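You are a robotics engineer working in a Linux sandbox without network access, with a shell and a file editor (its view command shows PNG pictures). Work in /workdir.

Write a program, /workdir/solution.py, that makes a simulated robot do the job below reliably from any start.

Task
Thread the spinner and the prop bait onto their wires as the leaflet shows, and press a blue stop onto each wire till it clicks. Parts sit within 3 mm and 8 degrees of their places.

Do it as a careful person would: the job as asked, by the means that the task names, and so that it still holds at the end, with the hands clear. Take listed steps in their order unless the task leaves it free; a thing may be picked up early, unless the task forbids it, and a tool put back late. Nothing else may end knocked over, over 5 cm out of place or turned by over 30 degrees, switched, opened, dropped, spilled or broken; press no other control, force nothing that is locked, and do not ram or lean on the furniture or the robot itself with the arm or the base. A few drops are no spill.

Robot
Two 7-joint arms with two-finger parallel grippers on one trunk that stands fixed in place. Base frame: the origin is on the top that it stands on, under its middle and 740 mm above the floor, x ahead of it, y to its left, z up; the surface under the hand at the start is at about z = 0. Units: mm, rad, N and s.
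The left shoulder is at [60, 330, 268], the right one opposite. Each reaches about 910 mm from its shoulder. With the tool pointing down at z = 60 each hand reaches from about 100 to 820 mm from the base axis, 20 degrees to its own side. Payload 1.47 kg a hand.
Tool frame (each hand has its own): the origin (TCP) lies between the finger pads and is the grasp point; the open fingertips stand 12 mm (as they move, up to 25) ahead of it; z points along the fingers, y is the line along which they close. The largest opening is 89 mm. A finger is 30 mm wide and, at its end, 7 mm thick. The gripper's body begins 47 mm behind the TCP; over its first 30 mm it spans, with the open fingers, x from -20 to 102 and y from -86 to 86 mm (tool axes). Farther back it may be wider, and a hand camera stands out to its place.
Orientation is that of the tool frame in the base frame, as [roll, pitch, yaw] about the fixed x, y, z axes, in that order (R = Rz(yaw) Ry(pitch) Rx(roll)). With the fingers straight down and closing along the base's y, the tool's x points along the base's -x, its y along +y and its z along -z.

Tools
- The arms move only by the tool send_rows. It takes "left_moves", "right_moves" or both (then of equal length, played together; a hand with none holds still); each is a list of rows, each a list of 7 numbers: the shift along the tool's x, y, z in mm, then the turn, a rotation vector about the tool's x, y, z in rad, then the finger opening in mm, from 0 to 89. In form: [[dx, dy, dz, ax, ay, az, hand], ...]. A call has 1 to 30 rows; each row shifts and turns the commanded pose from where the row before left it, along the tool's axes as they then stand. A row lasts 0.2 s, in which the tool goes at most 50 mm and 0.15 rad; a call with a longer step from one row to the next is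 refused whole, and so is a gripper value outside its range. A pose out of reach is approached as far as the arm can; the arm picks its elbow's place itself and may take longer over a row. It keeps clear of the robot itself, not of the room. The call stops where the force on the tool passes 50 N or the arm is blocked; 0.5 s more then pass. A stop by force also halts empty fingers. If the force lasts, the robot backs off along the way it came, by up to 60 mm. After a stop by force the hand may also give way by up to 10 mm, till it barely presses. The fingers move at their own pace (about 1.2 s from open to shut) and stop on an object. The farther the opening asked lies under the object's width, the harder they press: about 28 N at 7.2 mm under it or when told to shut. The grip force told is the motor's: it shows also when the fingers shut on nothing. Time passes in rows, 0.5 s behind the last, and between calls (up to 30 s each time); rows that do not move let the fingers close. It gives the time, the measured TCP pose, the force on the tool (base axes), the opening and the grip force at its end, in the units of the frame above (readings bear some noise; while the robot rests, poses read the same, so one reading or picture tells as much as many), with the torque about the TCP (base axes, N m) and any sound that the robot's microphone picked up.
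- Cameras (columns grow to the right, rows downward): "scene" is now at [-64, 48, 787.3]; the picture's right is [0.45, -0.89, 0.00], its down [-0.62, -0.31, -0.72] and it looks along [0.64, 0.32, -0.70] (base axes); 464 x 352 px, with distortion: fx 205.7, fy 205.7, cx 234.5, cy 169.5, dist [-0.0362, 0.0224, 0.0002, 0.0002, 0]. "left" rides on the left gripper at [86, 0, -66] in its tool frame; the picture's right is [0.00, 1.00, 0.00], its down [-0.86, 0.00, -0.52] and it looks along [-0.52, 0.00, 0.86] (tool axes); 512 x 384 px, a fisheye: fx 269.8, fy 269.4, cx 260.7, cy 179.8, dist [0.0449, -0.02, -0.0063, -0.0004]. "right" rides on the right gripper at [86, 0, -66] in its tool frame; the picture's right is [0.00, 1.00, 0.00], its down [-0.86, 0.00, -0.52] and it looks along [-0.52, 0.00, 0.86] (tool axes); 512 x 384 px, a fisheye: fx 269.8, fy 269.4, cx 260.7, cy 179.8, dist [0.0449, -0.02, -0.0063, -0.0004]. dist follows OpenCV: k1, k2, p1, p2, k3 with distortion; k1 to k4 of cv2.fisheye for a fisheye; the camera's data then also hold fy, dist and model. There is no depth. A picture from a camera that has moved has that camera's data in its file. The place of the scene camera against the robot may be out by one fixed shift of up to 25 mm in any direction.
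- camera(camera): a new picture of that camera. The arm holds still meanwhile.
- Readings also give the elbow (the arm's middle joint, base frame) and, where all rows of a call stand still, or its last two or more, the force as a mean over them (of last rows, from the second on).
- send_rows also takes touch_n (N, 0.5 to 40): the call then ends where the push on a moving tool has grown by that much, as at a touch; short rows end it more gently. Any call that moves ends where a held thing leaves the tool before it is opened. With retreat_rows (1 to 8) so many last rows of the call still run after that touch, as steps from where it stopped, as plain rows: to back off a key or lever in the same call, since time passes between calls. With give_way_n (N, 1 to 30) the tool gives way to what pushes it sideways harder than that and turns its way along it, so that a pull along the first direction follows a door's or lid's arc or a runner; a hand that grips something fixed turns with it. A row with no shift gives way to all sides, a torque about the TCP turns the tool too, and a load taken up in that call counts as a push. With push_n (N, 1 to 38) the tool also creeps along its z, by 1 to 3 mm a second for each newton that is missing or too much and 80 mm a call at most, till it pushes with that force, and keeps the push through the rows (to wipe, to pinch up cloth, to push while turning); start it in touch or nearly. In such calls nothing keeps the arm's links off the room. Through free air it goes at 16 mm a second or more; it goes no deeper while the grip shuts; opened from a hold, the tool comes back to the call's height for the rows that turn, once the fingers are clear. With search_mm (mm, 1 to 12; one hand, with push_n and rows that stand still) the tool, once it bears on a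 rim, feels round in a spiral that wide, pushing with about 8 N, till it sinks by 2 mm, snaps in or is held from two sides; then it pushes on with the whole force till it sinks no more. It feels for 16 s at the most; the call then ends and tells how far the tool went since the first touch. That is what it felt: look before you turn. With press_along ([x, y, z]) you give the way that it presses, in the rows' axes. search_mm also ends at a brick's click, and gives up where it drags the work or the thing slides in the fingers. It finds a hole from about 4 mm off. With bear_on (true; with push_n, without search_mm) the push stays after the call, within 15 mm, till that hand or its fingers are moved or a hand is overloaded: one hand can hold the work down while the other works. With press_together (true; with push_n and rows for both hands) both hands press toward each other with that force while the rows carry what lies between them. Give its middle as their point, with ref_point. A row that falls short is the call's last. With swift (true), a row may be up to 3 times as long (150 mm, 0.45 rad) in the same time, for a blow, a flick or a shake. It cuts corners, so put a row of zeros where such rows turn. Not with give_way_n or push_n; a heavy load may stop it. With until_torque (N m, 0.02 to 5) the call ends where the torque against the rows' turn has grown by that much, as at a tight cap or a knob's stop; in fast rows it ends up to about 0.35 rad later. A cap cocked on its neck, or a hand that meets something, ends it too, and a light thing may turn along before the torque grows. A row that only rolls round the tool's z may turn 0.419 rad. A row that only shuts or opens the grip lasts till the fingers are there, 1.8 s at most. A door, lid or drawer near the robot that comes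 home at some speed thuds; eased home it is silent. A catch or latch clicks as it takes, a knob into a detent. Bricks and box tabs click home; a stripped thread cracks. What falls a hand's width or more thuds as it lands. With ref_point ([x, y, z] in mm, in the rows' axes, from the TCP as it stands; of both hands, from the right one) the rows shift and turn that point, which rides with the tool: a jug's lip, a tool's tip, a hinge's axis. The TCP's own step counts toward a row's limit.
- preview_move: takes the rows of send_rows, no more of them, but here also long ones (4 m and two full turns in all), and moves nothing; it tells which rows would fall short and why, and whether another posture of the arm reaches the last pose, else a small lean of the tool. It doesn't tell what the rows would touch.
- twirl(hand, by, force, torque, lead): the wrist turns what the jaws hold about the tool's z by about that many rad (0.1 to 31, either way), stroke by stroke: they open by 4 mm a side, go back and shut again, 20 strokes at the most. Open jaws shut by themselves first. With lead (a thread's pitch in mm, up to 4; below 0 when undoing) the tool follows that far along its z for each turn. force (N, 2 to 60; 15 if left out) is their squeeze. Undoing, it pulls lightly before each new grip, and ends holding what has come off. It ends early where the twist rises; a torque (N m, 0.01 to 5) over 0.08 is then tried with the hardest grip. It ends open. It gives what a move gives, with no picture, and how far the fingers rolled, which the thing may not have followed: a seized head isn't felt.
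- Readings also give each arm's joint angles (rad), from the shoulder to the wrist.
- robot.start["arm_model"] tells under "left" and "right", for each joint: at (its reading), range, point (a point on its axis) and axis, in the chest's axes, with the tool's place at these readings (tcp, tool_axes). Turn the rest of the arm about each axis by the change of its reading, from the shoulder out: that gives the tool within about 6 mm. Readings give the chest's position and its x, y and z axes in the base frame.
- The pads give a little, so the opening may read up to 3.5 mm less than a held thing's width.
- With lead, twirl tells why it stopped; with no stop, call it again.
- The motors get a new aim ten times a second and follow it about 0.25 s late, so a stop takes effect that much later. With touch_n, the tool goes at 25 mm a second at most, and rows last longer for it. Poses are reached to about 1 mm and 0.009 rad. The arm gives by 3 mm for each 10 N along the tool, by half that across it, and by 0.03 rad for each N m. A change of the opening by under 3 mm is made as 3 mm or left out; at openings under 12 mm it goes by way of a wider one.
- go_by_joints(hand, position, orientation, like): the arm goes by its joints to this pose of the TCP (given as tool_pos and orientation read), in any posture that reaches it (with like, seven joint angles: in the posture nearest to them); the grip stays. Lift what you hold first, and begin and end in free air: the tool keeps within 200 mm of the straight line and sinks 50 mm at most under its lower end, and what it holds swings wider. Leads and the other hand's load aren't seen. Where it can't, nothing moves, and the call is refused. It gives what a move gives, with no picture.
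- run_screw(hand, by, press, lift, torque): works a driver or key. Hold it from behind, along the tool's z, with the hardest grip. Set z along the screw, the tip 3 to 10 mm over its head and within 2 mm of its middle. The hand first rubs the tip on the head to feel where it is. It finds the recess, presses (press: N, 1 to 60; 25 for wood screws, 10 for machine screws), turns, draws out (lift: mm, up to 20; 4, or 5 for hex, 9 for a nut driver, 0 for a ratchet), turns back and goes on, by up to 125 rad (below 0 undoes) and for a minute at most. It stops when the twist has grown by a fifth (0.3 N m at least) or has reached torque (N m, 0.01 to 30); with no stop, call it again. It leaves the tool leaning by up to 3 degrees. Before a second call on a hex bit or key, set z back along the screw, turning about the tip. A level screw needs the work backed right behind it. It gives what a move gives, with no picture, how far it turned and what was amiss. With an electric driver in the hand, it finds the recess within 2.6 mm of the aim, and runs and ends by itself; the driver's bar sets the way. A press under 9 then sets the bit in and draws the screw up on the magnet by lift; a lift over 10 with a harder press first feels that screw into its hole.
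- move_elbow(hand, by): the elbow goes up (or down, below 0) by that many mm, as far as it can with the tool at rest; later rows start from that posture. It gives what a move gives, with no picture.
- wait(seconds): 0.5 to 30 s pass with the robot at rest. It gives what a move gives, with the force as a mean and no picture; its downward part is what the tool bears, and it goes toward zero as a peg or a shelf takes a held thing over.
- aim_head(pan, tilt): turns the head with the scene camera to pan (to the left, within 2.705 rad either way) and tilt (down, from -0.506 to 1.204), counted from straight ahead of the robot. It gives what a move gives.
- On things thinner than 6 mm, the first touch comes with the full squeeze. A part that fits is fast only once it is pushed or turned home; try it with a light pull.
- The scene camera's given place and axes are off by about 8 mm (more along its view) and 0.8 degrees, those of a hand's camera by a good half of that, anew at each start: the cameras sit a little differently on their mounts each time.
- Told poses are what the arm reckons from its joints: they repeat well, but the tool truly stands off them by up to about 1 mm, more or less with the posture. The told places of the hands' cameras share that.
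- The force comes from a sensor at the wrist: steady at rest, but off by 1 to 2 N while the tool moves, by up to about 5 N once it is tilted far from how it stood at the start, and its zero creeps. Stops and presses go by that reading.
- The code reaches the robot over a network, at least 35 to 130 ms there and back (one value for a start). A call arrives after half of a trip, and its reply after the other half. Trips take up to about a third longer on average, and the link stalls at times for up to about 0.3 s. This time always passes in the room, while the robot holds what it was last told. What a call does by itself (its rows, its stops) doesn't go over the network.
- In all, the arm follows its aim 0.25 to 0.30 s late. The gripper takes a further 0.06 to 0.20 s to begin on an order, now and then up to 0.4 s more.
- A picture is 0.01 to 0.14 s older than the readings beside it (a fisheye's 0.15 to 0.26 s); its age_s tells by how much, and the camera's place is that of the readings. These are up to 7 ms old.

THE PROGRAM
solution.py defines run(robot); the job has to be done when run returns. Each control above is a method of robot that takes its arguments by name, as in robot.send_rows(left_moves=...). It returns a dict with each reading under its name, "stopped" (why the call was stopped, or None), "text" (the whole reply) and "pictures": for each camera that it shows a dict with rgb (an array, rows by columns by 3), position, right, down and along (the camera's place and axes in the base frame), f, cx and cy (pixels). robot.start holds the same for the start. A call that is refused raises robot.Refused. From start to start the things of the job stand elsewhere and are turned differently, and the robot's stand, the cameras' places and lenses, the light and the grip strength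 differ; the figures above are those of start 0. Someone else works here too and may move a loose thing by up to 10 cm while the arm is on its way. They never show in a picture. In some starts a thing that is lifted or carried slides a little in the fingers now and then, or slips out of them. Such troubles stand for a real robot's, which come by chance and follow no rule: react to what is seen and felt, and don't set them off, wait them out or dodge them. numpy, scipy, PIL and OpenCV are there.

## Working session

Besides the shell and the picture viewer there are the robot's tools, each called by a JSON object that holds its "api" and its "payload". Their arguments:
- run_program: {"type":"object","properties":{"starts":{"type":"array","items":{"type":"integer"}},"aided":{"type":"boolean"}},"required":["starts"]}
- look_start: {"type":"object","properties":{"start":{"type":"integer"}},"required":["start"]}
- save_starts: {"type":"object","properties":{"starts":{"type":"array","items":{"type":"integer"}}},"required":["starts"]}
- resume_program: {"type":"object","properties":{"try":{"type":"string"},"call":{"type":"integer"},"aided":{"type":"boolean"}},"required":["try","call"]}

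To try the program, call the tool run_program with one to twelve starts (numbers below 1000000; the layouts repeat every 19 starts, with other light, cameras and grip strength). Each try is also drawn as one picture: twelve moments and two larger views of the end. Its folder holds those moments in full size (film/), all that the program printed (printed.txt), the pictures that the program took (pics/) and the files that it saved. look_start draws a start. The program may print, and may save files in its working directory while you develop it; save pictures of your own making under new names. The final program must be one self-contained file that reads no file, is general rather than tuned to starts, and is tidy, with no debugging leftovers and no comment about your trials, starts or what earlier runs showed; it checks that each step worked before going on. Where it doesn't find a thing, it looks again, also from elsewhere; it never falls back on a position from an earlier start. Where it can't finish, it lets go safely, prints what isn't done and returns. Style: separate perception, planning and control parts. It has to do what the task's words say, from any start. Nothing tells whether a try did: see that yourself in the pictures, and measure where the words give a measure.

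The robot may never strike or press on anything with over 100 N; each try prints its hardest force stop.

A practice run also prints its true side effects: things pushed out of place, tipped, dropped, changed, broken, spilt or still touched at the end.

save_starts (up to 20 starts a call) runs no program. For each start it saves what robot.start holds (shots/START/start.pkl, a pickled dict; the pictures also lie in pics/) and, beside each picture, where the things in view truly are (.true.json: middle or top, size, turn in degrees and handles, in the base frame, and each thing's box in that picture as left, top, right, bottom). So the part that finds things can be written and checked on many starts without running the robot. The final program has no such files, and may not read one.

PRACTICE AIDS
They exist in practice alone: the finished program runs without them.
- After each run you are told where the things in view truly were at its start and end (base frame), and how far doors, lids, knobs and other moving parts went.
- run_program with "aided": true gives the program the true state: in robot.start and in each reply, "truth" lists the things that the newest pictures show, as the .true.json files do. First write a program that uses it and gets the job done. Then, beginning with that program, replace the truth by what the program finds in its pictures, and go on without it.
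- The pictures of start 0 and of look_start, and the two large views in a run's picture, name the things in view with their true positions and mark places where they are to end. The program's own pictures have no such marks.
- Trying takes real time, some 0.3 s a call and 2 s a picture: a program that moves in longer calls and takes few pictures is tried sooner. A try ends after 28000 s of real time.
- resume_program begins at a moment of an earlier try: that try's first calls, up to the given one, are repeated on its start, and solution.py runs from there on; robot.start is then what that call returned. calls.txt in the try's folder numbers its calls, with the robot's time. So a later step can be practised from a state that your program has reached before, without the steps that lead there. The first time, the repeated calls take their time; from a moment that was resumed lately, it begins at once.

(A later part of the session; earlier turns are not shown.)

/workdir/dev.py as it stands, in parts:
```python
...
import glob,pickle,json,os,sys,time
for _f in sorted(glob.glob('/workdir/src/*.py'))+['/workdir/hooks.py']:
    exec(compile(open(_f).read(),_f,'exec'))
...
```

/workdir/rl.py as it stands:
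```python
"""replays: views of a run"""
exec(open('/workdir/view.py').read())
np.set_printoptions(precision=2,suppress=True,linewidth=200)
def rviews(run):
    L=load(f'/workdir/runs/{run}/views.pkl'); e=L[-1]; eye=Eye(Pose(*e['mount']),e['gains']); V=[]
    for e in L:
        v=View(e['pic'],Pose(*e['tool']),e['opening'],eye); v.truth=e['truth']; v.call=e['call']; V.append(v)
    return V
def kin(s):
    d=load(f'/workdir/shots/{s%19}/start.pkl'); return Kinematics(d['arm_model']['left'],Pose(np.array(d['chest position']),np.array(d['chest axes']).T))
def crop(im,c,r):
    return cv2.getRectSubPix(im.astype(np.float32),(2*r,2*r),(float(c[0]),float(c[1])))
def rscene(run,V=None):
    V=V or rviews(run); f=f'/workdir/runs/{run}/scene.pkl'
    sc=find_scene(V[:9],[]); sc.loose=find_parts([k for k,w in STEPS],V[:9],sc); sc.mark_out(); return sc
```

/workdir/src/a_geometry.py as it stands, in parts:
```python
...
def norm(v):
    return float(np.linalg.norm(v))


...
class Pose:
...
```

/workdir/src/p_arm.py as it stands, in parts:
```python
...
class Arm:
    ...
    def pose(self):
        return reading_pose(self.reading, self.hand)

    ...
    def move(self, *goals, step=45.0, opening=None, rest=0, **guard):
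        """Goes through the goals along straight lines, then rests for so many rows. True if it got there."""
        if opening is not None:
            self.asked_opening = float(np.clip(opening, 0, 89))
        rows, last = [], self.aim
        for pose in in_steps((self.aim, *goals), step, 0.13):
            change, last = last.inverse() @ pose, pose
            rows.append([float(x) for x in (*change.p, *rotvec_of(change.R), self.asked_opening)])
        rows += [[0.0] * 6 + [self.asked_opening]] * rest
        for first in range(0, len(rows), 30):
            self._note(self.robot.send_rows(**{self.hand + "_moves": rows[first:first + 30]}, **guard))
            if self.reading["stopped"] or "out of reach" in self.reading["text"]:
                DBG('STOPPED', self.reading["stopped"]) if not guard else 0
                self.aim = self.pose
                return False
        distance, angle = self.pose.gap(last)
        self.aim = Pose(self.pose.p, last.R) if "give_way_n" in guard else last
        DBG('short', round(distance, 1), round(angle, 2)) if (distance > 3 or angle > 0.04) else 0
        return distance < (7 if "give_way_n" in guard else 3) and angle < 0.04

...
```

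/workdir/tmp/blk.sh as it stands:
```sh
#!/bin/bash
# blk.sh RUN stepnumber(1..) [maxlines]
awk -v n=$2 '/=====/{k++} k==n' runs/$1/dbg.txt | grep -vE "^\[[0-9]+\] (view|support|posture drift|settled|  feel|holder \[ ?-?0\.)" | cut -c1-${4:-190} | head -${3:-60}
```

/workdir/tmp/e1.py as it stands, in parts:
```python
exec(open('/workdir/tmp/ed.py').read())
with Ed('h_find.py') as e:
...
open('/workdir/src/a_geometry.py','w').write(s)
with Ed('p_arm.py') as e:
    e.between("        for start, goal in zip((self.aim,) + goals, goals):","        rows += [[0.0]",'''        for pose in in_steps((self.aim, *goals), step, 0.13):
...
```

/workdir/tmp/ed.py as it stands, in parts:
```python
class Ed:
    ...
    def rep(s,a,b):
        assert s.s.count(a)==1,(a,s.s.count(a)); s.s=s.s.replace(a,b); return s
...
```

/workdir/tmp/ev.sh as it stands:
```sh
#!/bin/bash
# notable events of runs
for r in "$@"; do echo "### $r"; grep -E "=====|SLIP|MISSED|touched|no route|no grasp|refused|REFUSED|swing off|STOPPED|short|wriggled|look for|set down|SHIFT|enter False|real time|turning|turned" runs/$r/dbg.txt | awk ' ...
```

```bash
cd /workdir && grep -h -B1 "short" runs/030_*/dbg.txt | grep short | awk '{print $3}' | sort -n | uniq -c | tr '\n' ';'; echo; cat > tmp/e2.py <<'EOF'
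exec(open('/workdir/tmp/ed.py').read())
with Ed('p_arm.py') as e:
    e.rep('''        self.aim = Pose(self.pose.p, last.R) if "give_way_n" in guard else last
''','''        gave_way = "give_way_n" in guard or (distance > 4 and norm(self.force) < 3)
        self.aim = Pose(self.pose.p, last.R) if gave_way else last
''')
EOF
python3 tmp/e2.py; (python3 tmp/mc.py 101 420 030_start5 030_start36 030_start35 > tmp/mc_a.txt 2>&1 & python3 tmp/mc.py 102 420 030_start26 030_start29 030_start23 > tmp/mc_b.txt 2>&1; wait); cat tmp/mc_a.txt tmp/mc_b.txt | cut -c1-4 | sort | uniq -c; grep -h -v ^ok tmp/mc_a.txt tmp/mc_b.txt | cut -c1-220
```

```text
      4 3.0;      3 3.1;      7 3.2;      2 3.3;      3 3.4;      2 3.5;      3 3.6;      4 3.7;      2 3.9;      9 4.2;     13 4.3;      1 4.4;     11 5.6;      9 5.7;      2 5.8;      1 6.6;      5 7.0;      9 7.1;      8 7.2;      1 7.5;      3 7.7;      1 7.9;      1 8.2;      1 8.3;      1 8.4;      9 8.5;      5 8.6;      1 8.7;      1 8.8;      1 9.0;      1 9.1;      4 9.2;      1 9.9;      6 10.0;      2 10.1;      2 10.4;      2 10.6;      3 10.7;      2 10.8;      1 11.0;      1 54.3;      1 54.8;      2 54.9;      3 55.0;      5 55.1;      6 55.2;      7 55.3;     11 55.4;      6 55.5;      3 55.6;      1 55.8;
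     24 FAIL
    110 ok  
FAIL 030_start5 10 propeller lying [671.2, 330.5] 1.54 r 611 H [50. 75.] L [-47. -96.] near 12.9 g 0.0 shift lean 0 | shift lean 0 | shift lean 0 | LOOP 5
FAIL 030_start36 0 propeller lying [430.7, 213.3] 4.24 r 389 H [-230.   20.] L [ 203. -169.] near 16.1 g 12.0 shift lean 0 | shift lean 0 | shift lean 0 | LOOP 5
FAIL 030_start36 11 stop lying [711.2, 376.3] 2.35 r 653 H [ 85. -55.] L [-110.  -85.] near 11.3 g 0.0 NO SHIFT 18
FAIL 030_start36 12 stop lying [630.9, 300.7] 0.43 r 572 H [-25. -55.] L [ -0. -89.] near 7.7 g 0.0 NO SHIFT 12
FAIL 030_start5 10 propeller standing [596.4, 298.6] 2.55 r 537 H [3. 9.] L [  29. -126.] near 7.0 g 14.0 NO SHIFT 14
FAIL 030_start5 9 white bead lying [575.9, 318.4] 6.1 r 516 H [-25.  15.] L [  29. -155.] near 5.6 g 14.0 NO SHIFT 10
FAIL 030_start36 0 propeller lying [583.0, 411.3] 4.97 r 529 H [17. 59.] L [ -45. -201.] near 3.3 g 0.0 NO SETDOWN 8
FAIL 030_start36 10 propeller standing [599.6, 351.9] 0.39 r 540 H [-12.   4.] L [ -14. -147.] near 0.6 g 14.0 NO SHIFT 13
FAIL 030_start35 7 spinner blade standing [613.7, 399.0] 1.83 r 558 H [ -7. -10.] L [ -54. -186.] near 7.8 g 14.0 NO SHIFT 10
FAIL 030_start35 10 propeller lying [492.4, 385.1] 2.21 r 436 H [50. 98.] L [  41. -262.] near 51.7 g 0.0 shift lean 0 | shift lean 0 | shift lean 12 | LOOP 4
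FAIL 030_start5 11 stop lying [657.0, 104.4] 4.97 r 638 H [ 156. -125.] L [124.  54.] near 37.2 g 0.0 NO SHIFT 5
FAIL 030_start36 2 white bead lying [661.1, 182.2] 0.67 r 619 H [ -85. -161.] L [63. 16.] near 2.9 g 0.0 NO SHIFT 6
FAIL 030_start26 10 propeller lying [634.5, 303.4] 0.72 r 575 H [ -7. -23.] L [  -2. -106.] near 13.8 g 14.0 shift lean 60 | shift lean 0 | shift lean 0 | LOOP 5
FAIL 030_start26 1 skirt inverted [957.1, 473.6] 0.27 r 908 H [-367.   33.] L [-350.    3.] near 53.1 g 0.0 NO SHIFT 22
FAIL 030_start29 12 stop inverted [636.8, 286.4] 2.76 r 578 H [27. 32.] L [  8. -92.] near 18.5 g 14.0 NO SHIFT 6
FAIL 030_start23 10 propeller lying [558.8, 400.5] 6.18 r 504 H [ 22. -90.] L [  34. -226.] near 26.3 g 0.0 shift lean 0 | shift lean 0 | shift lean 0 | LOOP 5
FAIL 030_start26 6 red bead lying [759.8, 185.4] 2.54 r 714 H [-37. 147.] L [-7. 66.] near 48.1 g 0.0 NO SHIFT 5
FAIL 030_start26 11 stop lying [663.6, 200.7] 3.37 r 617 H [31. 77.] L [ 50. -13.] near 5.8 g 0.0 NO SHIFT 7
FAIL 030_start23 9 white bead lying [774.5, 215.8] 0.06 r 723 H [ 58. 192.] L [13. 57.] near 38.5 g 0.0 NO SHIFT 5
FAIL 030_start26 12 stop lying [662.1, 294.2] 5.09 r 603 H [-23.   1.] L [-15. -80.] near 5.5 g 14.0 NO SHIFT 9
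FAIL 030_start29 5 red bead lying [668.8, 339.6] 2.62 r 609 H [-34.  19.] L [ -52. -106.] near 2.5 g 14.0 NO SHIFT 7
FAIL 030_start23 5 red bead lying [671.3, 358.6] 0.82 r 612 H [-5. 27.] L [ -15. -117.] near 28.8 g 14.0 NO SHIFT 14
FAIL 030_start23 9 white bead lying [658.9, 342.9] 5.32 r 599 H [15. 25.] L [   5. -115.] near 18.8 g 14.0 NO SHIFT 8
FAIL 030_start26 10 propeller lying [439.1, 169.6] 4.91 r 412 H [230. -32.] L [ 230. -150.] near 7.5 g 12.0 shift lean 0 | shift lean 0 | shift lean 0 | LOOP 21
```

```bash
cd /workdir && sed -i "s#sorted(glob.glob('/workdir/src/\*.py'))#sorted(glob.glob(os.environ.get('SRC','/workdir/src')+'/*.py'))#" dev.py && cat dev.py | head -4; (SRC=/workdir/tmp/src_before31 python3 tmp/mc.py 101 380 030_start5 030_start36 030_start35 > tmp/mc_a0.txt 2>&1 & SRC=/workdir/tmp/src_before31 python3 tmp/mc.py 102 380 030_start26 030_start29 030_start23 > tmp/mc_b0.txt 2>&1; wait); for x in a b; do paste -d'\n' <(cut -c1-200 tmp/mc_$x.txt) <(cut -c1-200 tmp/mc_${x}0.txt) | awk 'NR%2==1{a=$0;next} {if (substr(a,1,4)!=substr($0,1,4) && a!="" && $0!="") {print "NEW",a; print "OLD",$0}}'; wc -l tmp/mc_$x.txt tmp/mc_${x}0.txt; done
```

```text
"""development helpers: loads the sources into one namespace"""
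import glob,pickle,json,os,sys,time
for _f in sorted(glob.glob(os.environ.get('SRC','/workdir/src')+'/*.py'))+['/workdir/hooks.py']:
    exec(compile(open(_f).read(),_f,'exec'))
   70 tmp/mc_a.txt
   68 tmp/mc_a0.txt
  138 total
   64 tmp/mc_b.txt
   63 tmp/mc_b0.txt
  127 total
```

{"api": "run_program", "payload": {"starts": [5,36,35,22,24,25,28,31,33,34,38,40], "aided": true}}

```text
start 5: the program ran to its end; ended at 1415 s after 893 calls; force stops 0; side effects: none; picture: runs/031_start5/film.png
truly, at the start (base frame, mm): wire holder middle [590.0, 292.0, 88.0], turned -32.0 degrees; lure skirt middle [569.0, 438.0, 21.0], turned -130.0 degrees; bullet weight middle [541.0, 517.0, 14.0], turned 86.0 degrees; red bead middle [322.0, 199.0, 7.0], turned 114.0 degrees; spinner blade middle [750.0, 478.0, 18.0], turned -80.0 degrees; white bead middle [460.0, 334.0, 7.0], turned -92.0 degrees; lure propeller middle [415.0, 250.0, 26.0], turned -135.0 degrees; white bead middle [712.0, 300.0, 7.0], turned -74.0 degrees; striped lure body middle [470.0, 383.0, 24.0], turned 38.0 degrees; red bead middle [736.0, 432.0, 24.0], turned -62.0 degrees; lure head middle [844.0, 425.0, 13.0], turned 56.0 degrees; lure propeller middle [460.0, 205.0, 26.0], turned -135.0 degrees; wire stop middle [638.0, 628.0, 19.0], turned -116.0 degrees; wire stop middle [476.0, 73.0, 7.0], turned -7.0 degrees; lure parts board middle [438.0, 226.0, 14.0], turned -135.0 degrees; blue t-shirt middle [241.0, 24.0, 30.0], its own corners (two of the hem, then the upper outer ends) [[345.0, 79.0, 3.0], [204.0, 67.0, 2.0], [205.0, 47.0, 14.0], [321.0, -2.0, 1.0]], the middle of its top edge [176.0, -1.0, 5.0], 19% lying open
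truly, at the end (base frame, mm): wire holder middle [591.0, 292.0, 88.0], turned -32.0 degrees; lure skirt middle [548.0, 318.0, 61.0], turned -116.0 degrees; bullet weight middle [548.0, 318.0, 95.0], turned 69.0 degrees; red bead middle [548.0, 318.0, 116.0], turned 133.0 degrees; spinner blade middle [559.0, 311.0, 121.0], turned -31.0 degrees; white bead middle [548.0, 318.0, 144.0], turned -94.0 degrees; lure propeller middle [633.0, 265.0, 159.0], turned 149.0 degrees; white bead middle [633.0, 266.0, 59.0], turned -38.0 degrees; striped lure body middle [633.0, 266.0, 90.0], turned 28.0 degrees; red bead middle [633.0, 266.0, 121.0], turned 117.0 degrees; lure head middle [633.0, 265.0, 140.0], turned -32.0 degrees; lure propeller middle [633.0, 266.0, 46.0], turned -168.0 degrees; wire stop middle [633.0, 266.0, 176.0], turned -135.0 degrees; wire stop middle [548.0, 318.0, 162.0], turned 26.0 degrees; leaflet middle [777.0, 163.0, 133.0], turned -135.0 degrees; lure parts board middle [438.0, 226.0, 14.0], turned -135.0 degrees
Both lures are threaded, and both stops clicked.

start 36: the program ran to its end; ended at 1032 s after 645 calls; force stops 0; side effects: none; picture: runs/031_start36/film.png
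truly, at the start (base frame, mm): wire holder middle [612.0, 357.0, 88.0], turned 44.0 degrees; lure skirt middle [819.0, 549.0, 21.0], turned 35.0 degrees; bullet weight middle [633.0, 562.0, 26.0], turned 174.0 degrees; red bead middle [431.0, 362.0, 7.0], turned 87.0 degrees; spinner blade middle [552.0, 475.0, 6.0], turned 101.0 degrees; white bead middle [500.0, 514.0, 7.0], turned -180.0 degrees; lure propeller middle [414.0, 235.0, 26.0], turned -141.0 degrees; white bead middle [638.0, 239.0, 7.0], turned 83.0 degrees; striped lure body middle [378.0, 386.0, 24.0], turned 94.0 degrees; red bead middle [736.0, 346.0, 7.0], turned 36.0 degrees; lure head middle [470.0, 462.0, 13.0], turned -38.0 degrees; lure propeller middle [454.0, 186.0, 26.0], turned -141.0 degrees; wire stop middle [646.0, 298.0, 7.0], turned -139.0 degrees; wire stop middle [493.0, 46.0, 7.0], turned -75.0 degrees; blue t-shirt middle [241.0, 24.0, 30.0], its own corners (two of the hem, then the upper outer ends) [[345.0, 79.0, 3.0], [204.0, 67.0, 2.0], [205.0, 47.0, 14.0], [321.0, -2.0, 1.0]], the middle of its top edge [176.0, -1.0, 5.0], 19% lying open; lure parts board middle [435.0, 209.0, 14.0], turned -141.0 degrees
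truly, at the end (base frame, mm): wire holder middle [612.0, 357.0, 88.0], turned 43.0 degrees; lure skirt middle [575.0, 323.0, 61.0], turned 47.0 degrees; bullet weight middle [576.0, 322.0, 95.0], turned 172.0 degrees; red bead middle [648.0, 391.0, 121.0], turned 81.0 degrees; spinner blade middle [585.0, 331.0, 121.0], turned 44.0 degrees; white bead middle [576.0, 322.0, 144.0], turned 155.0 degrees; lure propeller middle [649.0, 391.0, 159.0], turned -136.0 degrees; white bead middle [649.0, 391.0, 59.0], turned 83.0 degrees; striped lure body middle [648.0, 391.0, 90.0], turned 92.0 degrees; red bead middle [576.0, 322.0, 116.0], turned 42.0 degrees; lure head middle [649.0, 391.0, 140.0], turned -134.0 degrees; lure propeller middle [648.0, 391.0, 46.0], turned -137.0 degrees; wire stop middle [576.0, 322.0, 162.0], turned -170.0 degrees; wire stop middle [648.0, 391.0, 176.0], turned -31.0 degrees; lure parts board middle [721.0, 502.0, 21.0], turned -130.0 degrees; leaflet middle [764.0, 172.0, 133.0], turned -135.0 degrees
Both lures are threaded, and both stops clicked.

start 35: the program ran to its end; ended at 1004 s after 606 calls; force stops 0; side effects: none; picture: runs/031_start35/film.png
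truly, at the start (base frame, mm): wire holder middle [602.0, 399.0, 88.0], turned 125.0 degrees; lure skirt middle [750.0, 648.0, 21.0], turned 109.0 degrees; bullet weight middle [707.0, 619.0, 14.0], turned 135.0 degrees; red bead middle [469.0, 486.0, 7.0], turned -36.0 degrees; spinner blade middle [588.0, 615.0, 6.0], turned 33.0 degrees; white bead middle [313.0, 202.0, 7.0], turned -125.0 degrees; lure propeller middle [406.0, 270.0, 26.0], turned -144.0 degrees; white bead middle [803.0, 390.0, 7.0], turned 18.0 degrees; striped lure body middle [618.0, 192.0, 24.0], turned -158.0 degrees; red bead middle [496.0, 470.0, 7.0], turned 110.0 degrees; lure head middle [759.0, 583.0, 13.0], turned -62.0 degrees; lure propeller middle [443.0, 219.0, 26.0], turned -144.0 degrees; wire stop middle [740.0, 311.0, 7.0], turned -162.0 degrees; wire stop middle [346.0, 392.0, 7.0], turned -45.0 degrees; blue t-shirt middle [241.0, 24.0, 30.0], its own corners (two of the hem, then the upper outer ends) [[345.0, 79.0, 3.0], [204.0, 67.0, 2.0], [205.0, 47.0, 14.0], [321.0, -2.0, 1.0]], the middle of its top edge [176.0, -1.0, 5.0], 19% lying open; lure parts board middle [426.0, 243.0, 14.0], turned -144.0 degrees
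truly, at the end (base frame, mm): wire holder middle [602.0, 399.0, 88.0], turned 125.0 degrees; lure skirt middle [630.0, 358.0, 61.0], turned 114.0 degrees; bullet weight middle [630.0, 358.0, 95.0], turned 148.0 degrees; red bead middle [573.0, 439.0, 121.0], turned -2.0 degrees; spinner blade middle [622.0, 369.0, 120.0], turned 127.0 degrees; white bead middle [630.0, 358.0, 144.0], turned -95.0 degrees; lure propeller middle [573.0, 440.0, 159.0], turned 125.0 degrees; white bead middle [573.0, 439.0, 59.0], turned 34.0 degrees; striped lure body middle [573.0, 439.0, 90.0], turned -169.0 degrees; red bead middle [630.0, 358.0, 116.0], turned 93.0 degrees; lure head middle [573.0, 440.0, 140.0], turned -55.0 degrees; lure propeller middle [573.0, 440.0, 46.0], turned 125.0 degrees; wire stop middle [630.0, 358.0, 162.0], turned -158.0 degrees; wire stop middle [573.0, 440.0, 176.0], turned -32.0 degrees; lure parts board middle [714.0, 502.0, 21.0], turned -135.0 degrees; lure parts board middle [426.0, 243.0, 14.0], turned -144.0 degrees
Both lures are threaded, and both stops clicked.

start 22: the program ran to its end; ended at 1125 s after 725 calls; force stops 0; side effects: none; picture: runs/031_start22/film.png
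truly, at the start (base frame, mm): wire holder middle [568.0, 380.0, 88.0], turned 171.0 degrees; lure skirt middle [694.0, 271.0, 21.0], turned -8.0 degrees; bullet weight middle [892.0, 425.0, 14.0], turned 169.0 degrees; red bead middle [689.0, 325.0, 7.0], turned 15.0 degrees; spinner blade middle [807.0, 401.0, 16.0], turned -27.0 degrees; white bead middle [648.0, 215.0, 7.0], turned 39.0 degrees; lure propeller middle [371.0, 269.0, 26.0], turned -122.0 degrees; white bead middle [716.0, 353.0, 7.0], turned 9.0 degrees; striped lure body middle [338.0, 286.0, 36.0], turned 142.0 degrees; red bead middle [610.0, 580.0, 7.0], turned 158.0 degrees; lure head middle [838.0, 521.0, 13.0], turned 152.0 degrees; lure propeller middle [425.0, 236.0, 26.0], turned -122.0 degrees; wire stop middle [620.0, 661.0, 7.0], turned -17.0 degrees; wire stop middle [612.0, 227.0, 7.0], turned 93.0 degrees; blue t-shirt middle [241.0, 24.0, 30.0], its own corners (two of the hem, then the upper outer ends) [[345.0, 79.0, 3.0], [204.0, 67.0, 2.0], [205.0, 47.0, 14.0], [321.0, -2.0, 1.0]], the middle of its top edge [176.0, -1.0, 5.0], 19% lying open; lure parts board middle [399.0, 252.0, 14.0], turned -122.0 degrees
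truly, at the end (base frame, mm): wire holder middle [568.0, 380.0, 88.0], turned 171.0 degrees; lure skirt middle [618.0, 372.0, 61.0], turned -45.0 degrees; bullet weight middle [618.0, 373.0, 95.0], turned 156.0 degrees; red bead middle [519.0, 387.0, 121.0], turned 49.0 degrees; spinner blade middle [605.0, 374.0, 121.0], turned 171.0 degrees; white bead middle [519.0, 387.0, 59.0], turned 42.0 degrees; lure propeller middle [519.0, 388.0, 159.0], turned 171.0 degrees; white bead middle [618.0, 373.0, 144.0], turned -21.0 degrees; striped lure body middle [519.0, 387.0, 90.0], turned 149.0 degrees; red bead middle [618.0, 373.0, 116.0], turned 178.0 degrees; lure head middle [519.0, 388.0, 140.0], turned 172.0 degrees; lure propeller middle [519.0, 387.0, 46.0], turned 171.0 degrees; wire stop middle [519.0, 387.0, 176.0], turned -40.0 degrees; wire stop middle [618.0, 372.0, 162.0], turned 85.0 degrees; lure parts board middle [399.0, 252.0, 14.0], turned -122.0 degrees; lure parts board middle [723.0, 479.0, 21.0], turned -135.0 degrees
Both lures are threaded, and both stops clicked.

start 24: the program ran to its end; ended at 556 s after 331 calls; force stops 0; side effects: none; picture: runs/031_start24/film.png
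truly, at the start (base frame, mm): wire holder middle [590.0, 292.0, 88.0], turned -32.0 degrees; lure skirt middle [569.0, 438.0, 21.0], turned -130.0 degrees; bullet weight middle [541.0, 517.0, 14.0], turned 86.0 degrees; red bead middle [322.0, 199.0, 7.0], turned 114.0 degrees; spinner blade middle [750.0, 478.0, 18.0], turned -80.0 degrees; white bead middle [460.0, 334.0, 7.0], turned -92.0 degrees; lure propeller middle [415.0, 250.0, 26.0], turned -135.0 degrees; striped lure body middle [470.0, 383.0, 24.0], turned 38.0 degrees; red bead middle [736.0, 433.0, 24.0], turned -62.0 degrees; lure head middle [844.0, 425.0, 13.0], turned 56.0 degrees; lure propeller middle [460.0, 205.0, 26.0], turned -135.0 degrees; wire stop middle [638.0, 628.0, 19.0], turned -116.0 degrees; wire stop middle [476.0, 73.0, 7.0], turned -7.0 degrees; blue t-shirt middle [241.0, 24.0, 30.0], its own corners (two of the hem, then the upper outer ends) [[345.0, 79.0, 3.0], [204.0, 67.0, 2.0], [205.0, 47.0, 14.0], [321.0, -2.0, 1.0]], the middle of its top edge [176.0, -1.0, 5.0], 19% lying open; lure parts board middle [438.0, 226.0, 14.0], turned -135.0 degrees; lure parts board middle [681.0, 519.0, 21.0], turned -129.0 degrees
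truly, at the end (base frame, mm): wire holder middle [590.0, 292.0, 88.0], turned -32.0 degrees; lure skirt middle [548.0, 318.0, 61.0], turned -116.0 degrees; bullet weight middle [548.0, 318.0, 95.0], turned 69.0 degrees; red bead middle [548.0, 318.0, 116.0], turned 136.0 degrees; spinner blade middle [750.0, 478.0, 18.0], turned -80.0 degrees; white bead middle [460.0, 334.0, 7.0], turned -92.0 degrees; lure propeller middle [415.0, 250.0, 26.0], turned -135.0 degrees; white bead middle [633.0, 266.0, 59.0], turned -60.0 degrees; striped lure body middle [633.0, 266.0, 90.0], turned 3.0 degrees; red bead middle [1021.0, 410.0, 7.0], turned -156.0 degrees; lure head middle [844.0, 425.0, 13.0], turned 56.0 degrees; lure propeller middle [633.0, 266.0, 46.0], turned -166.0 degrees; wire stop middle [638.0, 628.0, 19.0], turned -116.0 degrees; wire stop middle [476.0, 73.0, 7.0], turned -7.0 degrees; long spacer middle [917.0, 562.0, 37.0], turned -135.0 degrees; long spacer middle [954.0, 599.0, 37.0], turned -135.0 degrees
Not done: red bead on the prop bait, spinner blade on the spinner, head on the prop bait, white bead on the spinner, propeller on the prop bait, stop on the spinner, stop on the prop bait. Stopped because the hand finds no way to take the part.

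start 25: the program ran to its end; ended at 1217 s after 755 calls; force stops 1, the hardest at 50 N; side effects: none; picture: runs/031_start25/film.png
truly, at the start (base frame, mm): wire holder middle [607.0, 323.0, 88.0], turned -13.0 degrees; lure skirt middle [811.0, 375.0, 21.0], turned 62.0 degrees; bullet weight middle [653.0, 563.0, 26.0], turned -174.0 degrees; red bead middle [431.0, 317.0, 7.0], turned -160.0 degrees; spinner blade middle [520.0, 527.0, 6.0], turned 130.0 degrees; white bead middle [296.0, 228.0, 7.0], turned 52.0 degrees; lure propeller middle [417.0, 233.0, 26.0], turned -133.0 degrees; white bead middle [830.0, 502.0, 7.0], turned -95.0 degrees; striped lure body middle [527.0, 258.0, 11.0], turned -43.0 degrees; red bead middle [735.0, 531.0, 19.0], turned 63.0 degrees; lure head middle [599.0, 614.0, 13.0], turned -43.0 degrees; lure propeller middle [463.0, 189.0, 26.0], turned -133.0 degrees; wire stop middle [536.0, 241.0, 7.0], turned -21.0 degrees; wire stop middle [463.0, 460.0, 7.0], turned -117.0 degrees; blue t-shirt middle [241.0, 24.0, 30.0], its own corners (two of the hem, then the upper outer ends) [[345.0, 79.0, 3.0], [204.0, 67.0, 2.0], [205.0, 47.0, 14.0], [321.0, -2.0, 1.0]], the middle of its top edge [176.0, -1.0, 5.0], 19% lying open; lure parts board middle [441.0, 210.0, 14.0], turned -133.0 degrees
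truly, at the end (base frame, mm): wire holder middle [607.0, 323.0, 88.0], turned -13.0 degrees; lure skirt middle [558.0, 334.0, 61.0], turned 64.0 degrees; bullet weight middle [558.0, 335.0, 95.0], turned 158.0 degrees; red bead middle [655.0, 312.0, 121.0], turned 178.0 degrees; spinner blade middle [572.0, 331.0, 121.0], turned -14.0 degrees; white bead middle [656.0, 312.0, 59.0], turned 58.0 degrees; lure propeller middle [655.0, 312.0, 159.0], turned 167.0 degrees; white bead middle [559.0, 334.0, 144.0], turned -58.0 degrees; striped lure body middle [656.0, 312.0, 90.0], turned 25.0 degrees; red bead middle [558.0, 334.0, 116.0], turned 31.0 degrees; lure head middle [656.0, 312.0, 140.0], turned -11.0 degrees; lure propeller middle [656.0, 311.0, 46.0], turned 5.0 degrees; wire stop middle [558.0, 334.0, 162.0], turned -49.0 degrees; wire stop middle [656.0, 312.0, 176.0], turned -100.0 degrees; leaflet middle [777.0, 163.0, 133.0], turned -135.0 degrees; lure parts board middle [714.0, 502.0, 21.0], turned -135.0 degrees
Both lures are threaded, and both stops clicked.

start 28: the program ran to its end; ended at 1201 s after 761 calls; force stops 0; side effects: none; picture: runs/031_start28/film.png
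truly, at the start (base frame, mm): wire holder middle [586.0, 325.0, 88.0], turned -13.0 degrees; lure skirt middle [770.0, 371.0, 21.0], turned 152.0 degrees; bullet weight middle [739.0, 461.0, 26.0], turned 86.0 degrees; red bead middle [351.0, 197.0, 7.0], turned -152.0 degrees; spinner blade middle [411.0, 379.0, 6.0], turned -168.0 degrees; white bead middle [503.0, 245.0, 19.0], turned -152.0 degrees; lure propeller middle [415.0, 250.0, 26.0], turned -135.0 degrees; white bead middle [809.0, 474.0, 19.0], turned 78.0 degrees; striped lure body middle [409.0, 143.0, 24.0], turned -167.0 degrees; red bead middle [769.0, 576.0, 7.0], turned 123.0 degrees; lure head middle [690.0, 682.0, 13.0], turned -109.0 degrees; lure propeller middle [460.0, 205.0, 26.0], turned -135.0 degrees; wire stop middle [618.0, 660.0, 7.0], turned -24.0 degrees; wire stop middle [284.0, 312.0, 7.0], turned 113.0 degrees; blue t-shirt middle [241.0, 24.0, 30.0], its own corners (two of the hem, then the upper outer ends) [[345.0, 79.0, 3.0], [204.0, 67.0, 2.0], [205.0, 47.0, 14.0], [321.0, -2.0, 1.0]], the middle of its top edge [176.0, -1.0, 5.0], 19% lying open; lure parts board middle [438.0, 226.0, 14.0], turned -135.0 degrees
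truly, at the end (base frame, mm): wire holder middle [586.0, 325.0, 88.0], turned -13.0 degrees; lure skirt middle [537.0, 336.0, 61.0], turned 155.0 degrees; bullet weight middle [537.0, 337.0, 95.0], turned 74.0 degrees; red bead middle [635.0, 314.0, 121.0], turned -74.0 degrees; spinner blade middle [550.0, 333.0, 121.0], turned -13.0 degrees; white bead middle [635.0, 314.0, 59.0], turned -148.0 degrees; lure propeller middle [635.0, 314.0, 159.0], turned 167.0 degrees; white bead middle [537.0, 337.0, 144.0], turned 87.0 degrees; striped lure body middle [634.0, 314.0, 90.0], turned -148.0 degrees; red bead middle [537.0, 337.0, 116.0], turned 96.0 degrees; lure head middle [635.0, 315.0, 140.0], turned 162.0 degrees; lure propeller middle [635.0, 314.0, 46.0], turned -148.0 degrees; wire stop middle [537.0, 336.0, 162.0], turned -54.0 degrees; wire stop middle [635.0, 314.0, 176.0], turned 134.0 degrees; leaflet middle [785.0, 187.0, 133.0], turned -136.0 degrees; lure parts board middle [698.0, 504.0, 21.0], turned -128.0 degrees
Both lures are threaded, and both stops clicked.

start 31: the program ran to its end; ended at 1616 s after 1002 calls; force stops 0; side effects: none; picture: runs/031_start31/film.png
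truly, at the start (base frame, mm): wire holder middle [619.0, 322.0, 88.0], turned -135.0 degrees; lure skirt middle [559.0, 503.0, 21.0], turned 50.0 degrees; bullet weight middle [759.0, 583.0, 14.0], turned -58.0 degrees; red bead middle [528.0, 428.0, 7.0], turned 173.0 degrees; spinner blade middle [547.0, 354.0, 6.0], turned 54.0 degrees; white bead middle [395.0, 169.0, 19.0], turned -61.0 degrees; lure propeller middle [395.0, 272.0, 26.0], turned -146.0 degrees; white bead middle [867.0, 425.0, 7.0], turned 25.0 degrees; striped lure body middle [340.0, 319.0, 36.0], turned 59.0 degrees; red bead middle [494.0, 543.0, 7.0], turned -154.0 degrees; lure head middle [640.0, 217.0, 13.0], turned 175.0 degrees; lure propeller middle [429.0, 220.0, 26.0], turned -146.0 degrees; wire stop middle [751.0, 383.0, 19.0], turned -174.0 degrees; wire stop middle [327.0, 220.0, 6.0], turned -178.0 degrees; lure parts board middle [413.0, 245.0, 14.0], turned -146.0 degrees; blue t-shirt middle [241.0, 24.0, 30.0], its own corners (two of the hem, then the upper outer ends) [[345.0, 79.0, 3.0], [204.0, 67.0, 2.0], [205.0, 47.0, 14.0], [321.0, -2.0, 1.0]], the middle of its top edge [176.0, -1.0, 5.0], 19% lying open
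truly, at the end (base frame, mm): wire holder middle [619.0, 322.0, 88.0], turned -135.0 degrees; lure skirt middle [654.0, 357.0, 61.0], turned 55.0 degrees; bullet weight middle [654.0, 357.0, 95.0], turned -91.0 degrees; red bead middle [583.0, 286.0, 121.0], turned 147.0 degrees; spinner blade middle [645.0, 347.0, 121.0], turned -135.0 degrees; white bead middle [583.0, 287.0, 59.0], turned -79.0 degrees; lure propeller middle [583.0, 287.0, 159.0], turned -135.0 degrees; white bead middle [654.0, 357.0, 144.0], turned 50.0 degrees; striped lure body middle [583.0, 286.0, 90.0], turned 127.0 degrees; red bead middle [654.0, 357.0, 116.0], turned 159.0 degrees; lure head middle [583.0, 286.0, 140.0], turned -136.0 degrees; lure propeller middle [583.0, 286.0, 46.0], turned -137.0 degrees; wire stop middle [654.0, 357.0, 162.0], turned -176.0 degrees; wire stop middle [583.0, 286.0, 176.0], turned -84.0 degrees; leaflet middle [777.0, 163.0, 133.0], turned -135.0 degrees; lure parts board middle [413.0, 245.0, 14.0], turned -146.0 degrees
Both lures are threaded, and both stops clicked.

start 33: the program ran to its end; ended at 1075 s after 707 calls; force stops 0; side effects: none; picture: runs/031_start33/film.png
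truly, at the start (base frame, mm): wire holder middle [627.0, 329.0, 88.0], turned -126.0 degrees; lure skirt middle [553.0, 493.0, 21.0], turned -139.0 degrees; bullet weight middle [659.0, 544.0, 26.0], turned -75.0 degrees; red bead middle [598.0, 482.0, 7.0], turned -124.0 degrees; spinner blade middle [558.0, 402.0, 6.0], turned -72.0 degrees; white bead middle [450.0, 48.0, 7.0], turned 30.0 degrees; lure propeller middle [415.0, 234.0, 26.0], turned -141.0 degrees; white bead middle [631.0, 208.0, 7.0], turned -38.0 degrees; striped lure body middle [308.0, 303.0, 24.0], turned 141.0 degrees; red bead middle [492.0, 297.0, 7.0], turned 129.0 degrees; lure head middle [798.0, 370.0, 13.0], turned 33.0 degrees; lure propeller middle [455.0, 185.0, 26.0], turned -141.0 degrees; wire stop middle [767.0, 501.0, 19.0], turned -114.0 degrees; wire stop middle [498.0, 370.0, 7.0], turned 53.0 degrees; lure parts board middle [436.0, 208.0, 14.0], turned -141.0 degrees; blue t-shirt middle [241.0, 24.0, 30.0], its own corners (two of the hem, then the upper outer ends) [[345.0, 79.0, 3.0], [204.0, 67.0, 2.0], [205.0, 47.0, 14.0], [321.0, -2.0, 1.0]], the middle of its top edge [176.0, -1.0, 5.0], 19% lying open
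truly, at the end (base frame, mm): wire holder middle [627.0, 329.0, 88.0], turned -127.0 degrees; lure skirt middle [657.0, 370.0, 61.0], turned -178.0 degrees; bullet weight middle [657.0, 369.0, 95.0], turned -99.0 degrees; red bead middle [598.0, 290.0, 121.0], turned -124.0 degrees; spinner blade middle [649.0, 359.0, 121.0], turned -127.0 degrees; white bead middle [657.0, 370.0, 144.0], turned 94.0 degrees; lure propeller middle [597.0, 289.0, 159.0], turned -126.0 degrees; white bead middle [597.0, 289.0, 59.0], turned -38.0 degrees; striped lure body middle [597.0, 289.0, 90.0], turned 135.0 degrees; red bead middle [657.0, 369.0, 116.0], turned 153.0 degrees; lure head middle [597.0, 289.0, 140.0], turned 51.0 degrees; lure propeller middle [597.0, 289.0, 46.0], turned -126.0 degrees; wire stop middle [598.0, 289.0, 176.0], turned -139.0 degrees; wire stop middle [657.0, 370.0, 162.0], turned 77.0 degrees; leaflet middle [777.0, 163.0, 133.0], turned -135.0 degrees; lure parts board middle [436.0, 208.0, 14.0], turned -141.0 degrees
Both lures are threaded, and both stops clicked.

start 34: the program ran to its end; ended at 968 s after 637 calls; force stops 0; side effects: none; picture: runs/031_start34/film.png
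truly, at the start (base frame, mm): wire holder middle [641.0, 393.0, 88.0], turned 135.0 degrees; lure skirt middle [833.0, 400.0, 21.0], turned -67.0 degrees; bullet weight middle [547.0, 394.0, 14.0], turned -106.0 degrees; red bead middle [395.0, 147.0, 7.0], turned 102.0 degrees; spinner blade middle [521.0, 539.0, 6.0], turned 78.0 degrees; white bead middle [564.0, 356.0, 7.0], turned -99.0 degrees; lure propeller middle [443.0, 250.0, 26.0], turned -140.0 degrees; white bead middle [661.0, 283.0, 7.0], turned 11.0 degrees; striped lure body middle [537.0, 225.0, 36.0], turned -42.0 degrees; red bead middle [827.0, 555.0, 7.0], turned 97.0 degrees; lure head middle [867.0, 448.0, 13.0], turned -71.0 degrees; lure propeller middle [484.0, 202.0, 26.0], turned -140.0 degrees; wire stop middle [511.0, 336.0, 7.0], turned -153.0 degrees; wire stop middle [456.0, 397.0, 7.0], turned -22.0 degrees; blue t-shirt middle [241.0, 24.0, 30.0], its own corners (two of the hem, then the upper outer ends) [[345.0, 79.0, 3.0], [204.0, 67.0, 2.0], [205.0, 47.0, 14.0], [321.0, -2.0, 1.0]], the middle of its top edge [176.0, -1.0, 5.0], 19% lying open; lure parts board middle [464.0, 225.0, 14.0], turned -140.0 degrees
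truly, at the end (base frame, mm): wire holder middle [641.0, 393.0, 88.0], turned 135.0 degrees; lure skirt middle [677.0, 358.0, 61.0], turned -93.0 degrees; bullet weight middle [677.0, 358.0, 95.0], turned -93.0 degrees; red bead middle [676.0, 358.0, 116.0], turned 113.0 degrees; spinner blade middle [667.0, 368.0, 121.0], turned 135.0 degrees; white bead middle [676.0, 358.0, 144.0], turned -130.0 degrees; lure propeller middle [605.0, 428.0, 159.0], turned 136.0 degrees; white bead middle [605.0, 428.0, 59.0], turned -33.0 degrees; striped lure body middle [605.0, 428.0, 90.0], turned -44.0 degrees; red bead middle [606.0, 428.0, 121.0], turned 84.0 degrees; lure head middle [605.0, 428.0, 140.0], turned -44.0 degrees; lure propeller middle [605.0, 429.0, 46.0], turned 135.0 degrees; wire stop middle [676.0, 358.0, 162.0], turned -138.0 degrees; wire stop middle [605.0, 428.0, 176.0], turned 8.0 degrees; lure parts board middle [714.0, 502.0, 21.0], turned -135.0 degrees; leaflet middle [777.0, 163.0, 133.0], turned -135.0 degrees
Both lures are threaded, and both stops clicked.

start 38: the program ran to its end; ended at 1130 s after 713 calls; force stops 0; side effects: none; picture: runs/031_start38/film.png
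truly, at the start (base frame, mm): wire holder middle [643.0, 297.0, 88.0], turned -134.0 degrees; lure skirt middle [578.0, 341.0, 21.0], turned -118.0 degrees; bullet weight middle [759.0, 444.0, 26.0], turned -159.0 degrees; red bead middle [488.0, 302.0, 7.0], turned -147.0 degrees; spinner blade middle [731.0, 573.0, 11.0], turned -137.0 degrees; white bead middle [484.0, 129.0, 19.0], turned -80.0 degrees; lure propeller middle [456.0, 230.0, 26.0], turned -137.0 degrees; white bead middle [570.0, 539.0, 7.0], turned -122.0 degrees; striped lure body middle [467.0, 356.0, 24.0], turned -154.0 degrees; red bead middle [499.0, 500.0, 7.0], turned 39.0 degrees; lure head middle [841.0, 439.0, 13.0], turned 175.0 degrees; lure propeller middle [499.0, 184.0, 26.0], turned -137.0 degrees; wire stop middle [578.0, 404.0, 7.0], turned -1.0 degrees; wire stop middle [313.0, 327.0, 7.0], turned 168.0 degrees; blue t-shirt middle [241.0, 24.0, 30.0], its own corners (two of the hem, then the upper outer ends) [[345.0, 79.0, 3.0], [204.0, 67.0, 2.0], [205.0, 47.0, 14.0], [321.0, -2.0, 1.0]], the middle of its top edge [176.0, -1.0, 5.0], 19% lying open; lure parts board middle [478.0, 206.0, 14.0], turned -137.0 degrees
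truly, at the end (base frame, mm): wire holder middle [643.0, 297.0, 88.0], turned -134.0 degrees; lure skirt middle [677.0, 333.0, 61.0], turned -148.0 degrees; bullet weight middle [677.0, 333.0, 95.0], turned -154.0 degrees; red bead middle [608.0, 261.0, 121.0], turned -149.0 degrees; spinner blade middle [668.0, 323.0, 120.0], turned -134.0 degrees; white bead middle [609.0, 261.0, 59.0], turned -90.0 degrees; lure propeller middle [608.0, 261.0, 159.0], turned -133.0 degrees; white bead middle [677.0, 333.0, 144.0], turned -100.0 degrees; striped lure body middle [609.0, 261.0, 90.0], turned -136.0 degrees; red bead middle [678.0, 333.0, 116.0], turned 19.0 degrees; lure head middle [609.0, 261.0, 140.0], turned -134.0 degrees; lure propeller middle [609.0, 260.0, 46.0], turned -132.0 degrees; wire stop middle [678.0, 333.0, 162.0], turned 5.0 degrees; wire stop middle [609.0, 260.0, 176.0], turned 155.0 degrees; leaflet middle [777.0, 163.0, 133.0], turned -135.0 degrees; lure parts board middle [478.0, 206.0, 14.0], turned -137.0 degrees
Both lures are threaded, and both stops clicked.

start 40: the program ran to its end; ended at 735 s after 428 calls; force stops 0; side effects: none; picture: runs/031_start40/film.png
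truly, at the start (base frame, mm): wire holder middle [611.0, 316.0, 88.0], turned -109.0 degrees; lure skirt middle [741.0, 652.0, 21.0], turned 29.0 degrees; bullet weight middle [426.0, 367.0, 14.0], turned 96.0 degrees; red bead middle [422.0, 141.0, 19.0], turned 120.0 degrees; spinner blade middle [850.0, 518.0, 6.0], turned -54.0 degrees; white bead middle [470.0, 223.0, 19.0], turned 30.0 degrees; lure propeller middle [381.0, 252.0, 26.0], turned -142.0 degrees; white bead middle [521.0, 417.0, 7.0], turned -89.0 degrees; striped lure body middle [325.0, 293.0, 36.0], turned -105.0 degrees; red bead middle [704.0, 617.0, 19.0], turned 32.0 degrees; lure head middle [439.0, 474.0, 13.0], turned 61.0 degrees; lure propeller middle [419.0, 202.0, 26.0], turned -142.0 degrees; wire stop middle [348.0, 334.0, 19.0], turned -21.0 degrees; blue t-shirt middle [241.0, 24.0, 30.0], its own corners (two of the hem, then the upper outer ends) [[345.0, 79.0, 3.0], [204.0, 67.0, 2.0], [205.0, 47.0, 14.0], [321.0, -2.0, 1.0]], the middle of its top edge [176.0, -1.0, 5.0], 19% lying open; lure parts board middle [401.0, 226.0, 14.0], turned -142.0 degrees; lure parts board middle [714.0, 529.0, 21.0], turned -131.0 degrees
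truly, at the end (base frame, mm): wire holder middle [611.0, 316.0, 88.0], turned -109.0 degrees; lure skirt middle [628.0, 363.0, 61.0], turned 20.0 degrees; bullet weight middle [627.0, 364.0, 95.0], turned 92.0 degrees; spinner blade middle [850.0, 518.0, 6.0], turned -54.0 degrees; white bead middle [470.0, 223.0, 19.0], turned 30.0 degrees; lure propeller middle [381.0, 252.0, 26.0], turned -142.0 degrees; white bead middle [594.0, 269.0, 59.0], turned -102.0 degrees; striped lure body middle [594.0, 269.0, 90.0], turned -95.0 degrees; red bead middle [627.0, 363.0, 116.0], turned 34.0 degrees; lure head middle [439.0, 474.0, 13.0], turned 61.0 degrees; lure propeller middle [595.0, 269.0, 46.0], turned 70.0 degrees; wire stop middle [738.0, 293.0, 7.0], turned 97.0 degrees; wire stop middle [348.0, 334.0, 19.0], turned -21.0 degrees; lure parts board middle [401.0, 226.0, 14.0], turned -142.0 degrees; blue t-shirt middle [241.0, 24.0, 30.0], its own corners (two of the hem, then the upper outer ends) [[345.0, 79.0, 3.0], [204.0, 67.0, 2.0], [205.0, 47.0, 14.0], [321.0, -2.0, 1.0]], the middle of its top edge [176.0, -1.0, 5.0], 19% lying open; lure parts board middle [714.0, 529.0, 21.0], turned -131.0 degrees
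Not done: red bead on the prop bait, spinner blade on the spinner, head on the prop bait, white bead on the spinner, propeller on the prop bait, stop on the spinner, stop on the prop bait. Stopped because the part was not found.
```

```bash
cd /workdir && bash tmp/blk.sh 031_start24 7 40; echo; bash tmp/blk.sh 031_start40 7 40; echo; bash tmp/ev.sh 031_start25 | head -50; cat tmp/drops.py
```

```text
[275] ===== red bead prop bait 463.9
[275] no grasp [735.6 432.8  24. ] [-0.  0.  1.]
[310] again red bead [736.1 434.5  25. ] [0.9 0.1 0.4] -0.07 5
[310] look for red bead []
[324] look for red bead [(array([1021.1,  411. ,    7. ]), array([ 0.4, -0.9, -0. ]))]
[324] no grasp [1021.1  411.     7. ] [ 0.4 -0.9 -0. ]
[330] again red bead [1020.5  410.3    6.1] [ 0.3 -1.   0. ] 1.05 1
[330] no grasp [1020.5  410.3    7. ] [ 0.3 -1.   0. ]
[331] real time 738

[262] ===== red bead prop bait 461.0
[262] grasp [421.9 141.8  19. ] az -42 lean 46 Lt 46 pad [-11.3   0.   21.2] z 7  op 28.2 [-0.2 -0.7  0.5  2.7  1.2  0.7 -1.4]
[272] again red bead [421.4 141.9  20.8] [0. 0. 1.] 1.09 2
[276] closed 14.4 [-0.5  0.2  0.6]
[277] load [ 0.2 -0.1 -0.4]
[278] SLIPPED 0.0 [415.2 147.2  65.7] stopped in row 3 (left hand): the held thing left the tool; the commanded pose is now the measured one
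[280] grasp [421.4 141.9  19. ] az -43 lean 46 Lt 46 pad [-11.3   0.   21.2] z 7  op 28.2 [-0.2 -0.7  0.5  2.7  1.2  0.7 -1.4]
[287] again red bead [418.8 141.3 -14.4] [ 0.4  0.9 -0. ] -1.01 1
[287] look for red bead []
[304] look for red bead []
[328] mount [-5.2 -0.3  3.4] [-3.5  3.  -1.6] holder [610.  315.9   0. ] -109.1 boards 2 True True
[328] [('head', [438.0, 474.0, 13.0], 1.0), ('white bead', [470.0, 223.0, 19.0], 1.0), ('spinner blade', [849.0, 517.0, 6.0], 0.9), ('stop', [737.0, 293.0, 7.0], 1.0), ('propeller', [379.0, 
[348] mount [-5.2 -0.3  3.4] [-3.5  3.  -1.6] holder [610.1 316.    0. ] -109.1 boards 2 True True
[348] [('head', [439.0, 474.0, 13.0], 1.0), ('white bead', [470.0, 223.0, 19.0], 1.0), ('spinner blade', [849.0, 516.0, 6.0], 0.9), ('stop', [737.0, 293.0, 7.0], 1.0), ('propeller', [380.0, 
[368] mount [-5.2 -0.3  3.4] [-3.5  3.  -1.6] holder [609.9 316.2   0. ] -109.2 boards 2 True True
[368] [('white bead', [470.0, 223.0, 19.0], 1.0), ('head', [438.0, 474.0, 13.0], 1.0), ('spinner blade', [849.0, 517.0, 7.0], 0.9), ('propeller', [380.0, 252.0, 26.0], 1.0), ('stop', [737.0,
[368] look for red bead []
[388] mount [-5.2 -0.3  3.4] [-3.5  3.  -1.6] holder [610.1 316.3   0. ] -109.1 boards 2 True True
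[388] [('white bead', [470.0, 223.0, 19.0], 1.0), ('head', [438.0, 474.0, 13.0], 1.0), ('spinner blade', [850.0, 517.0, 6.0], 0.9), ('stop', [737.0, 293.0, 7.0], 1.0), ('propeller', [380.0, 
[408] mount [-5.2 -0.3  3.4] [-3.5  3.  -1.6] holder [610.1 315.9   0. ] -109.1 boards 2 True True
[408] [('head', [439.0, 474.0, 13.0], 1.0), ('white bead', [470.0, 223.0, 19.0], 1.0), ('spinner blade', [850.0, 518.0, 8.0], 0.9), ('stop', [737.0, 293.0, 7.0], 1.0), ('propeller', [381.0, 
[428] mount [-5.2 -0.3  3.4] [-3.5  3.  -1.6] holder [610.1 316.3   0. ] -109.2 boards 2 True True
[428] [('spinner blade', [849.0, 517.0, 7.0], 0.9), ('head', [438.0, 474.0, 13.0], 1.0), ('white bead', [470.0, 224.0, 19.0], 1.0), ('propeller', [380.0, 252.0, 26.0], 1.0), ('stop', [737.0,
[428] real time 979

### 031_start25
[102] ===== white bead prop bait 187.0
[112] no grasp [829.2 501.7   7.4] [ 1.  -0.2  0.1]
[140] grasp [828.9 502.    7.4] az 35 lean 24 Lt 107 pad [-10.7   0.   20.7] z 7 SHIFT op 30.978482619007814 [-0.1  0.7 -0.1  1.1 -0.1  1.   0.5]
[158] set down [565.1 453.7   7.1] [ 1.  -0.2  0. ]
[238] ===== striped body prop bait 410.6
[238] no grasp [525.8 258.3  11.9] [0.9 0.5 0.1]
[301] enter False [ 0.2  0.9 -0.9] [-1.7 -0.3  0.8]
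[314] enter False [ 0.2  0.2 -0.6] [-1.7  0.1  0.8]
[411] ===== spinner blade spinner 691.4
[459] turning -30 167 0
[465]   turned (1.7476511665382837, 0.0044384484611726385) [2.2 1.  0.1]
[512] ===== white bead spinner 852.4
[512] no grasp [565.1 453.7   7.1] [ 1.  -0.2  0. ]
[629] ===== stop spinner 1033.2
[659] short 3.0 0.01
[686] short 4.2 0.0
[687] short 5.5 0.0
[688] short 6.2 0.0
[689] ===== stop prop bait 1119.2
[733] swing off 29.197351973500844 0.12735982450986966 [ 0.3  0.6 -0.   1.3 -0.2  0.2  0.4] [ 0.3  0.5 -0.   1.4 -0.   0.   0.3]
[748] short 4.3 0.0
[749] short 5.6 0.01
[750] short 7.1 0.01
[751] short 8.5 0.01
[752] short 9.9 0.01
[753] short 10.5 0.01
[755] real time 1396
"""for each drop: where it was let go, where the part came to rest, how the step ended"""
exec(open('/workdir/rl.py').read()); import re
NAME={'propeller':'lure propeller','skirt':'lure skirt','striped body':'striped lure body','head':'lure head','stop':'wire stop'}
for run in sys.argv[1:]:
    L=open(f'runs/{run}/dbg.txt').read().split('\n'); VV=load(f'runs/{run}/views.pkl'); steps=[i for i,l in enumerate(L) if '=====' in l]+[len(L)]
    for a,b in zip(steps,steps[1:]):
        blk=L[a:b]; name=re.search(r'===== (.*) (spinner|prop bait) [\d.]+$',blk[0]).group(1); out=[]; inj=False
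        for i,l in enumerate(blk):
            if 'INJECT' in l: inj=True
            if 'SLIPPED' in l:
                p=np.array(re.search(r'SLIPPED \S+ \[(.*?)\]',l).group(1).split(),float); call=int(l[1:l.index(']')])
                before=[t for v in VV if v['call']<call for t in v['truth'] or [] if t['name']==NAME.get(name,name)][-12:]
                vs=[v for v in VV if v['call']>call][:11]; T=[t for v in vs for t in v['truth'] or [] if t['name']==NAME.get(name,name) and t['centre'][2]<42 and all(norm(np.subtract(t['centre'],u['centre']))>2 for u in before)]
                t=T[0] if T else None
                out.append(f"{'inj' if inj else 'NAT'}@{call} {p.round().astype(int).tolist()}->"+(f"{np.round(t['centre']).astype(int).tolist()} d={round(norm((np.array(t['centre'])-p)[:2]))} tilt {t.get('tilt')}" if t else '?')); inj=False
        f=[l for l in blk if 'FAILED' in l]
        if out or f: print(run[4:],name,'|',' ; '.join(out),'|',f[0][f[0].index('FAILED')+12:][:90] if f else 'ok',b-a)
```

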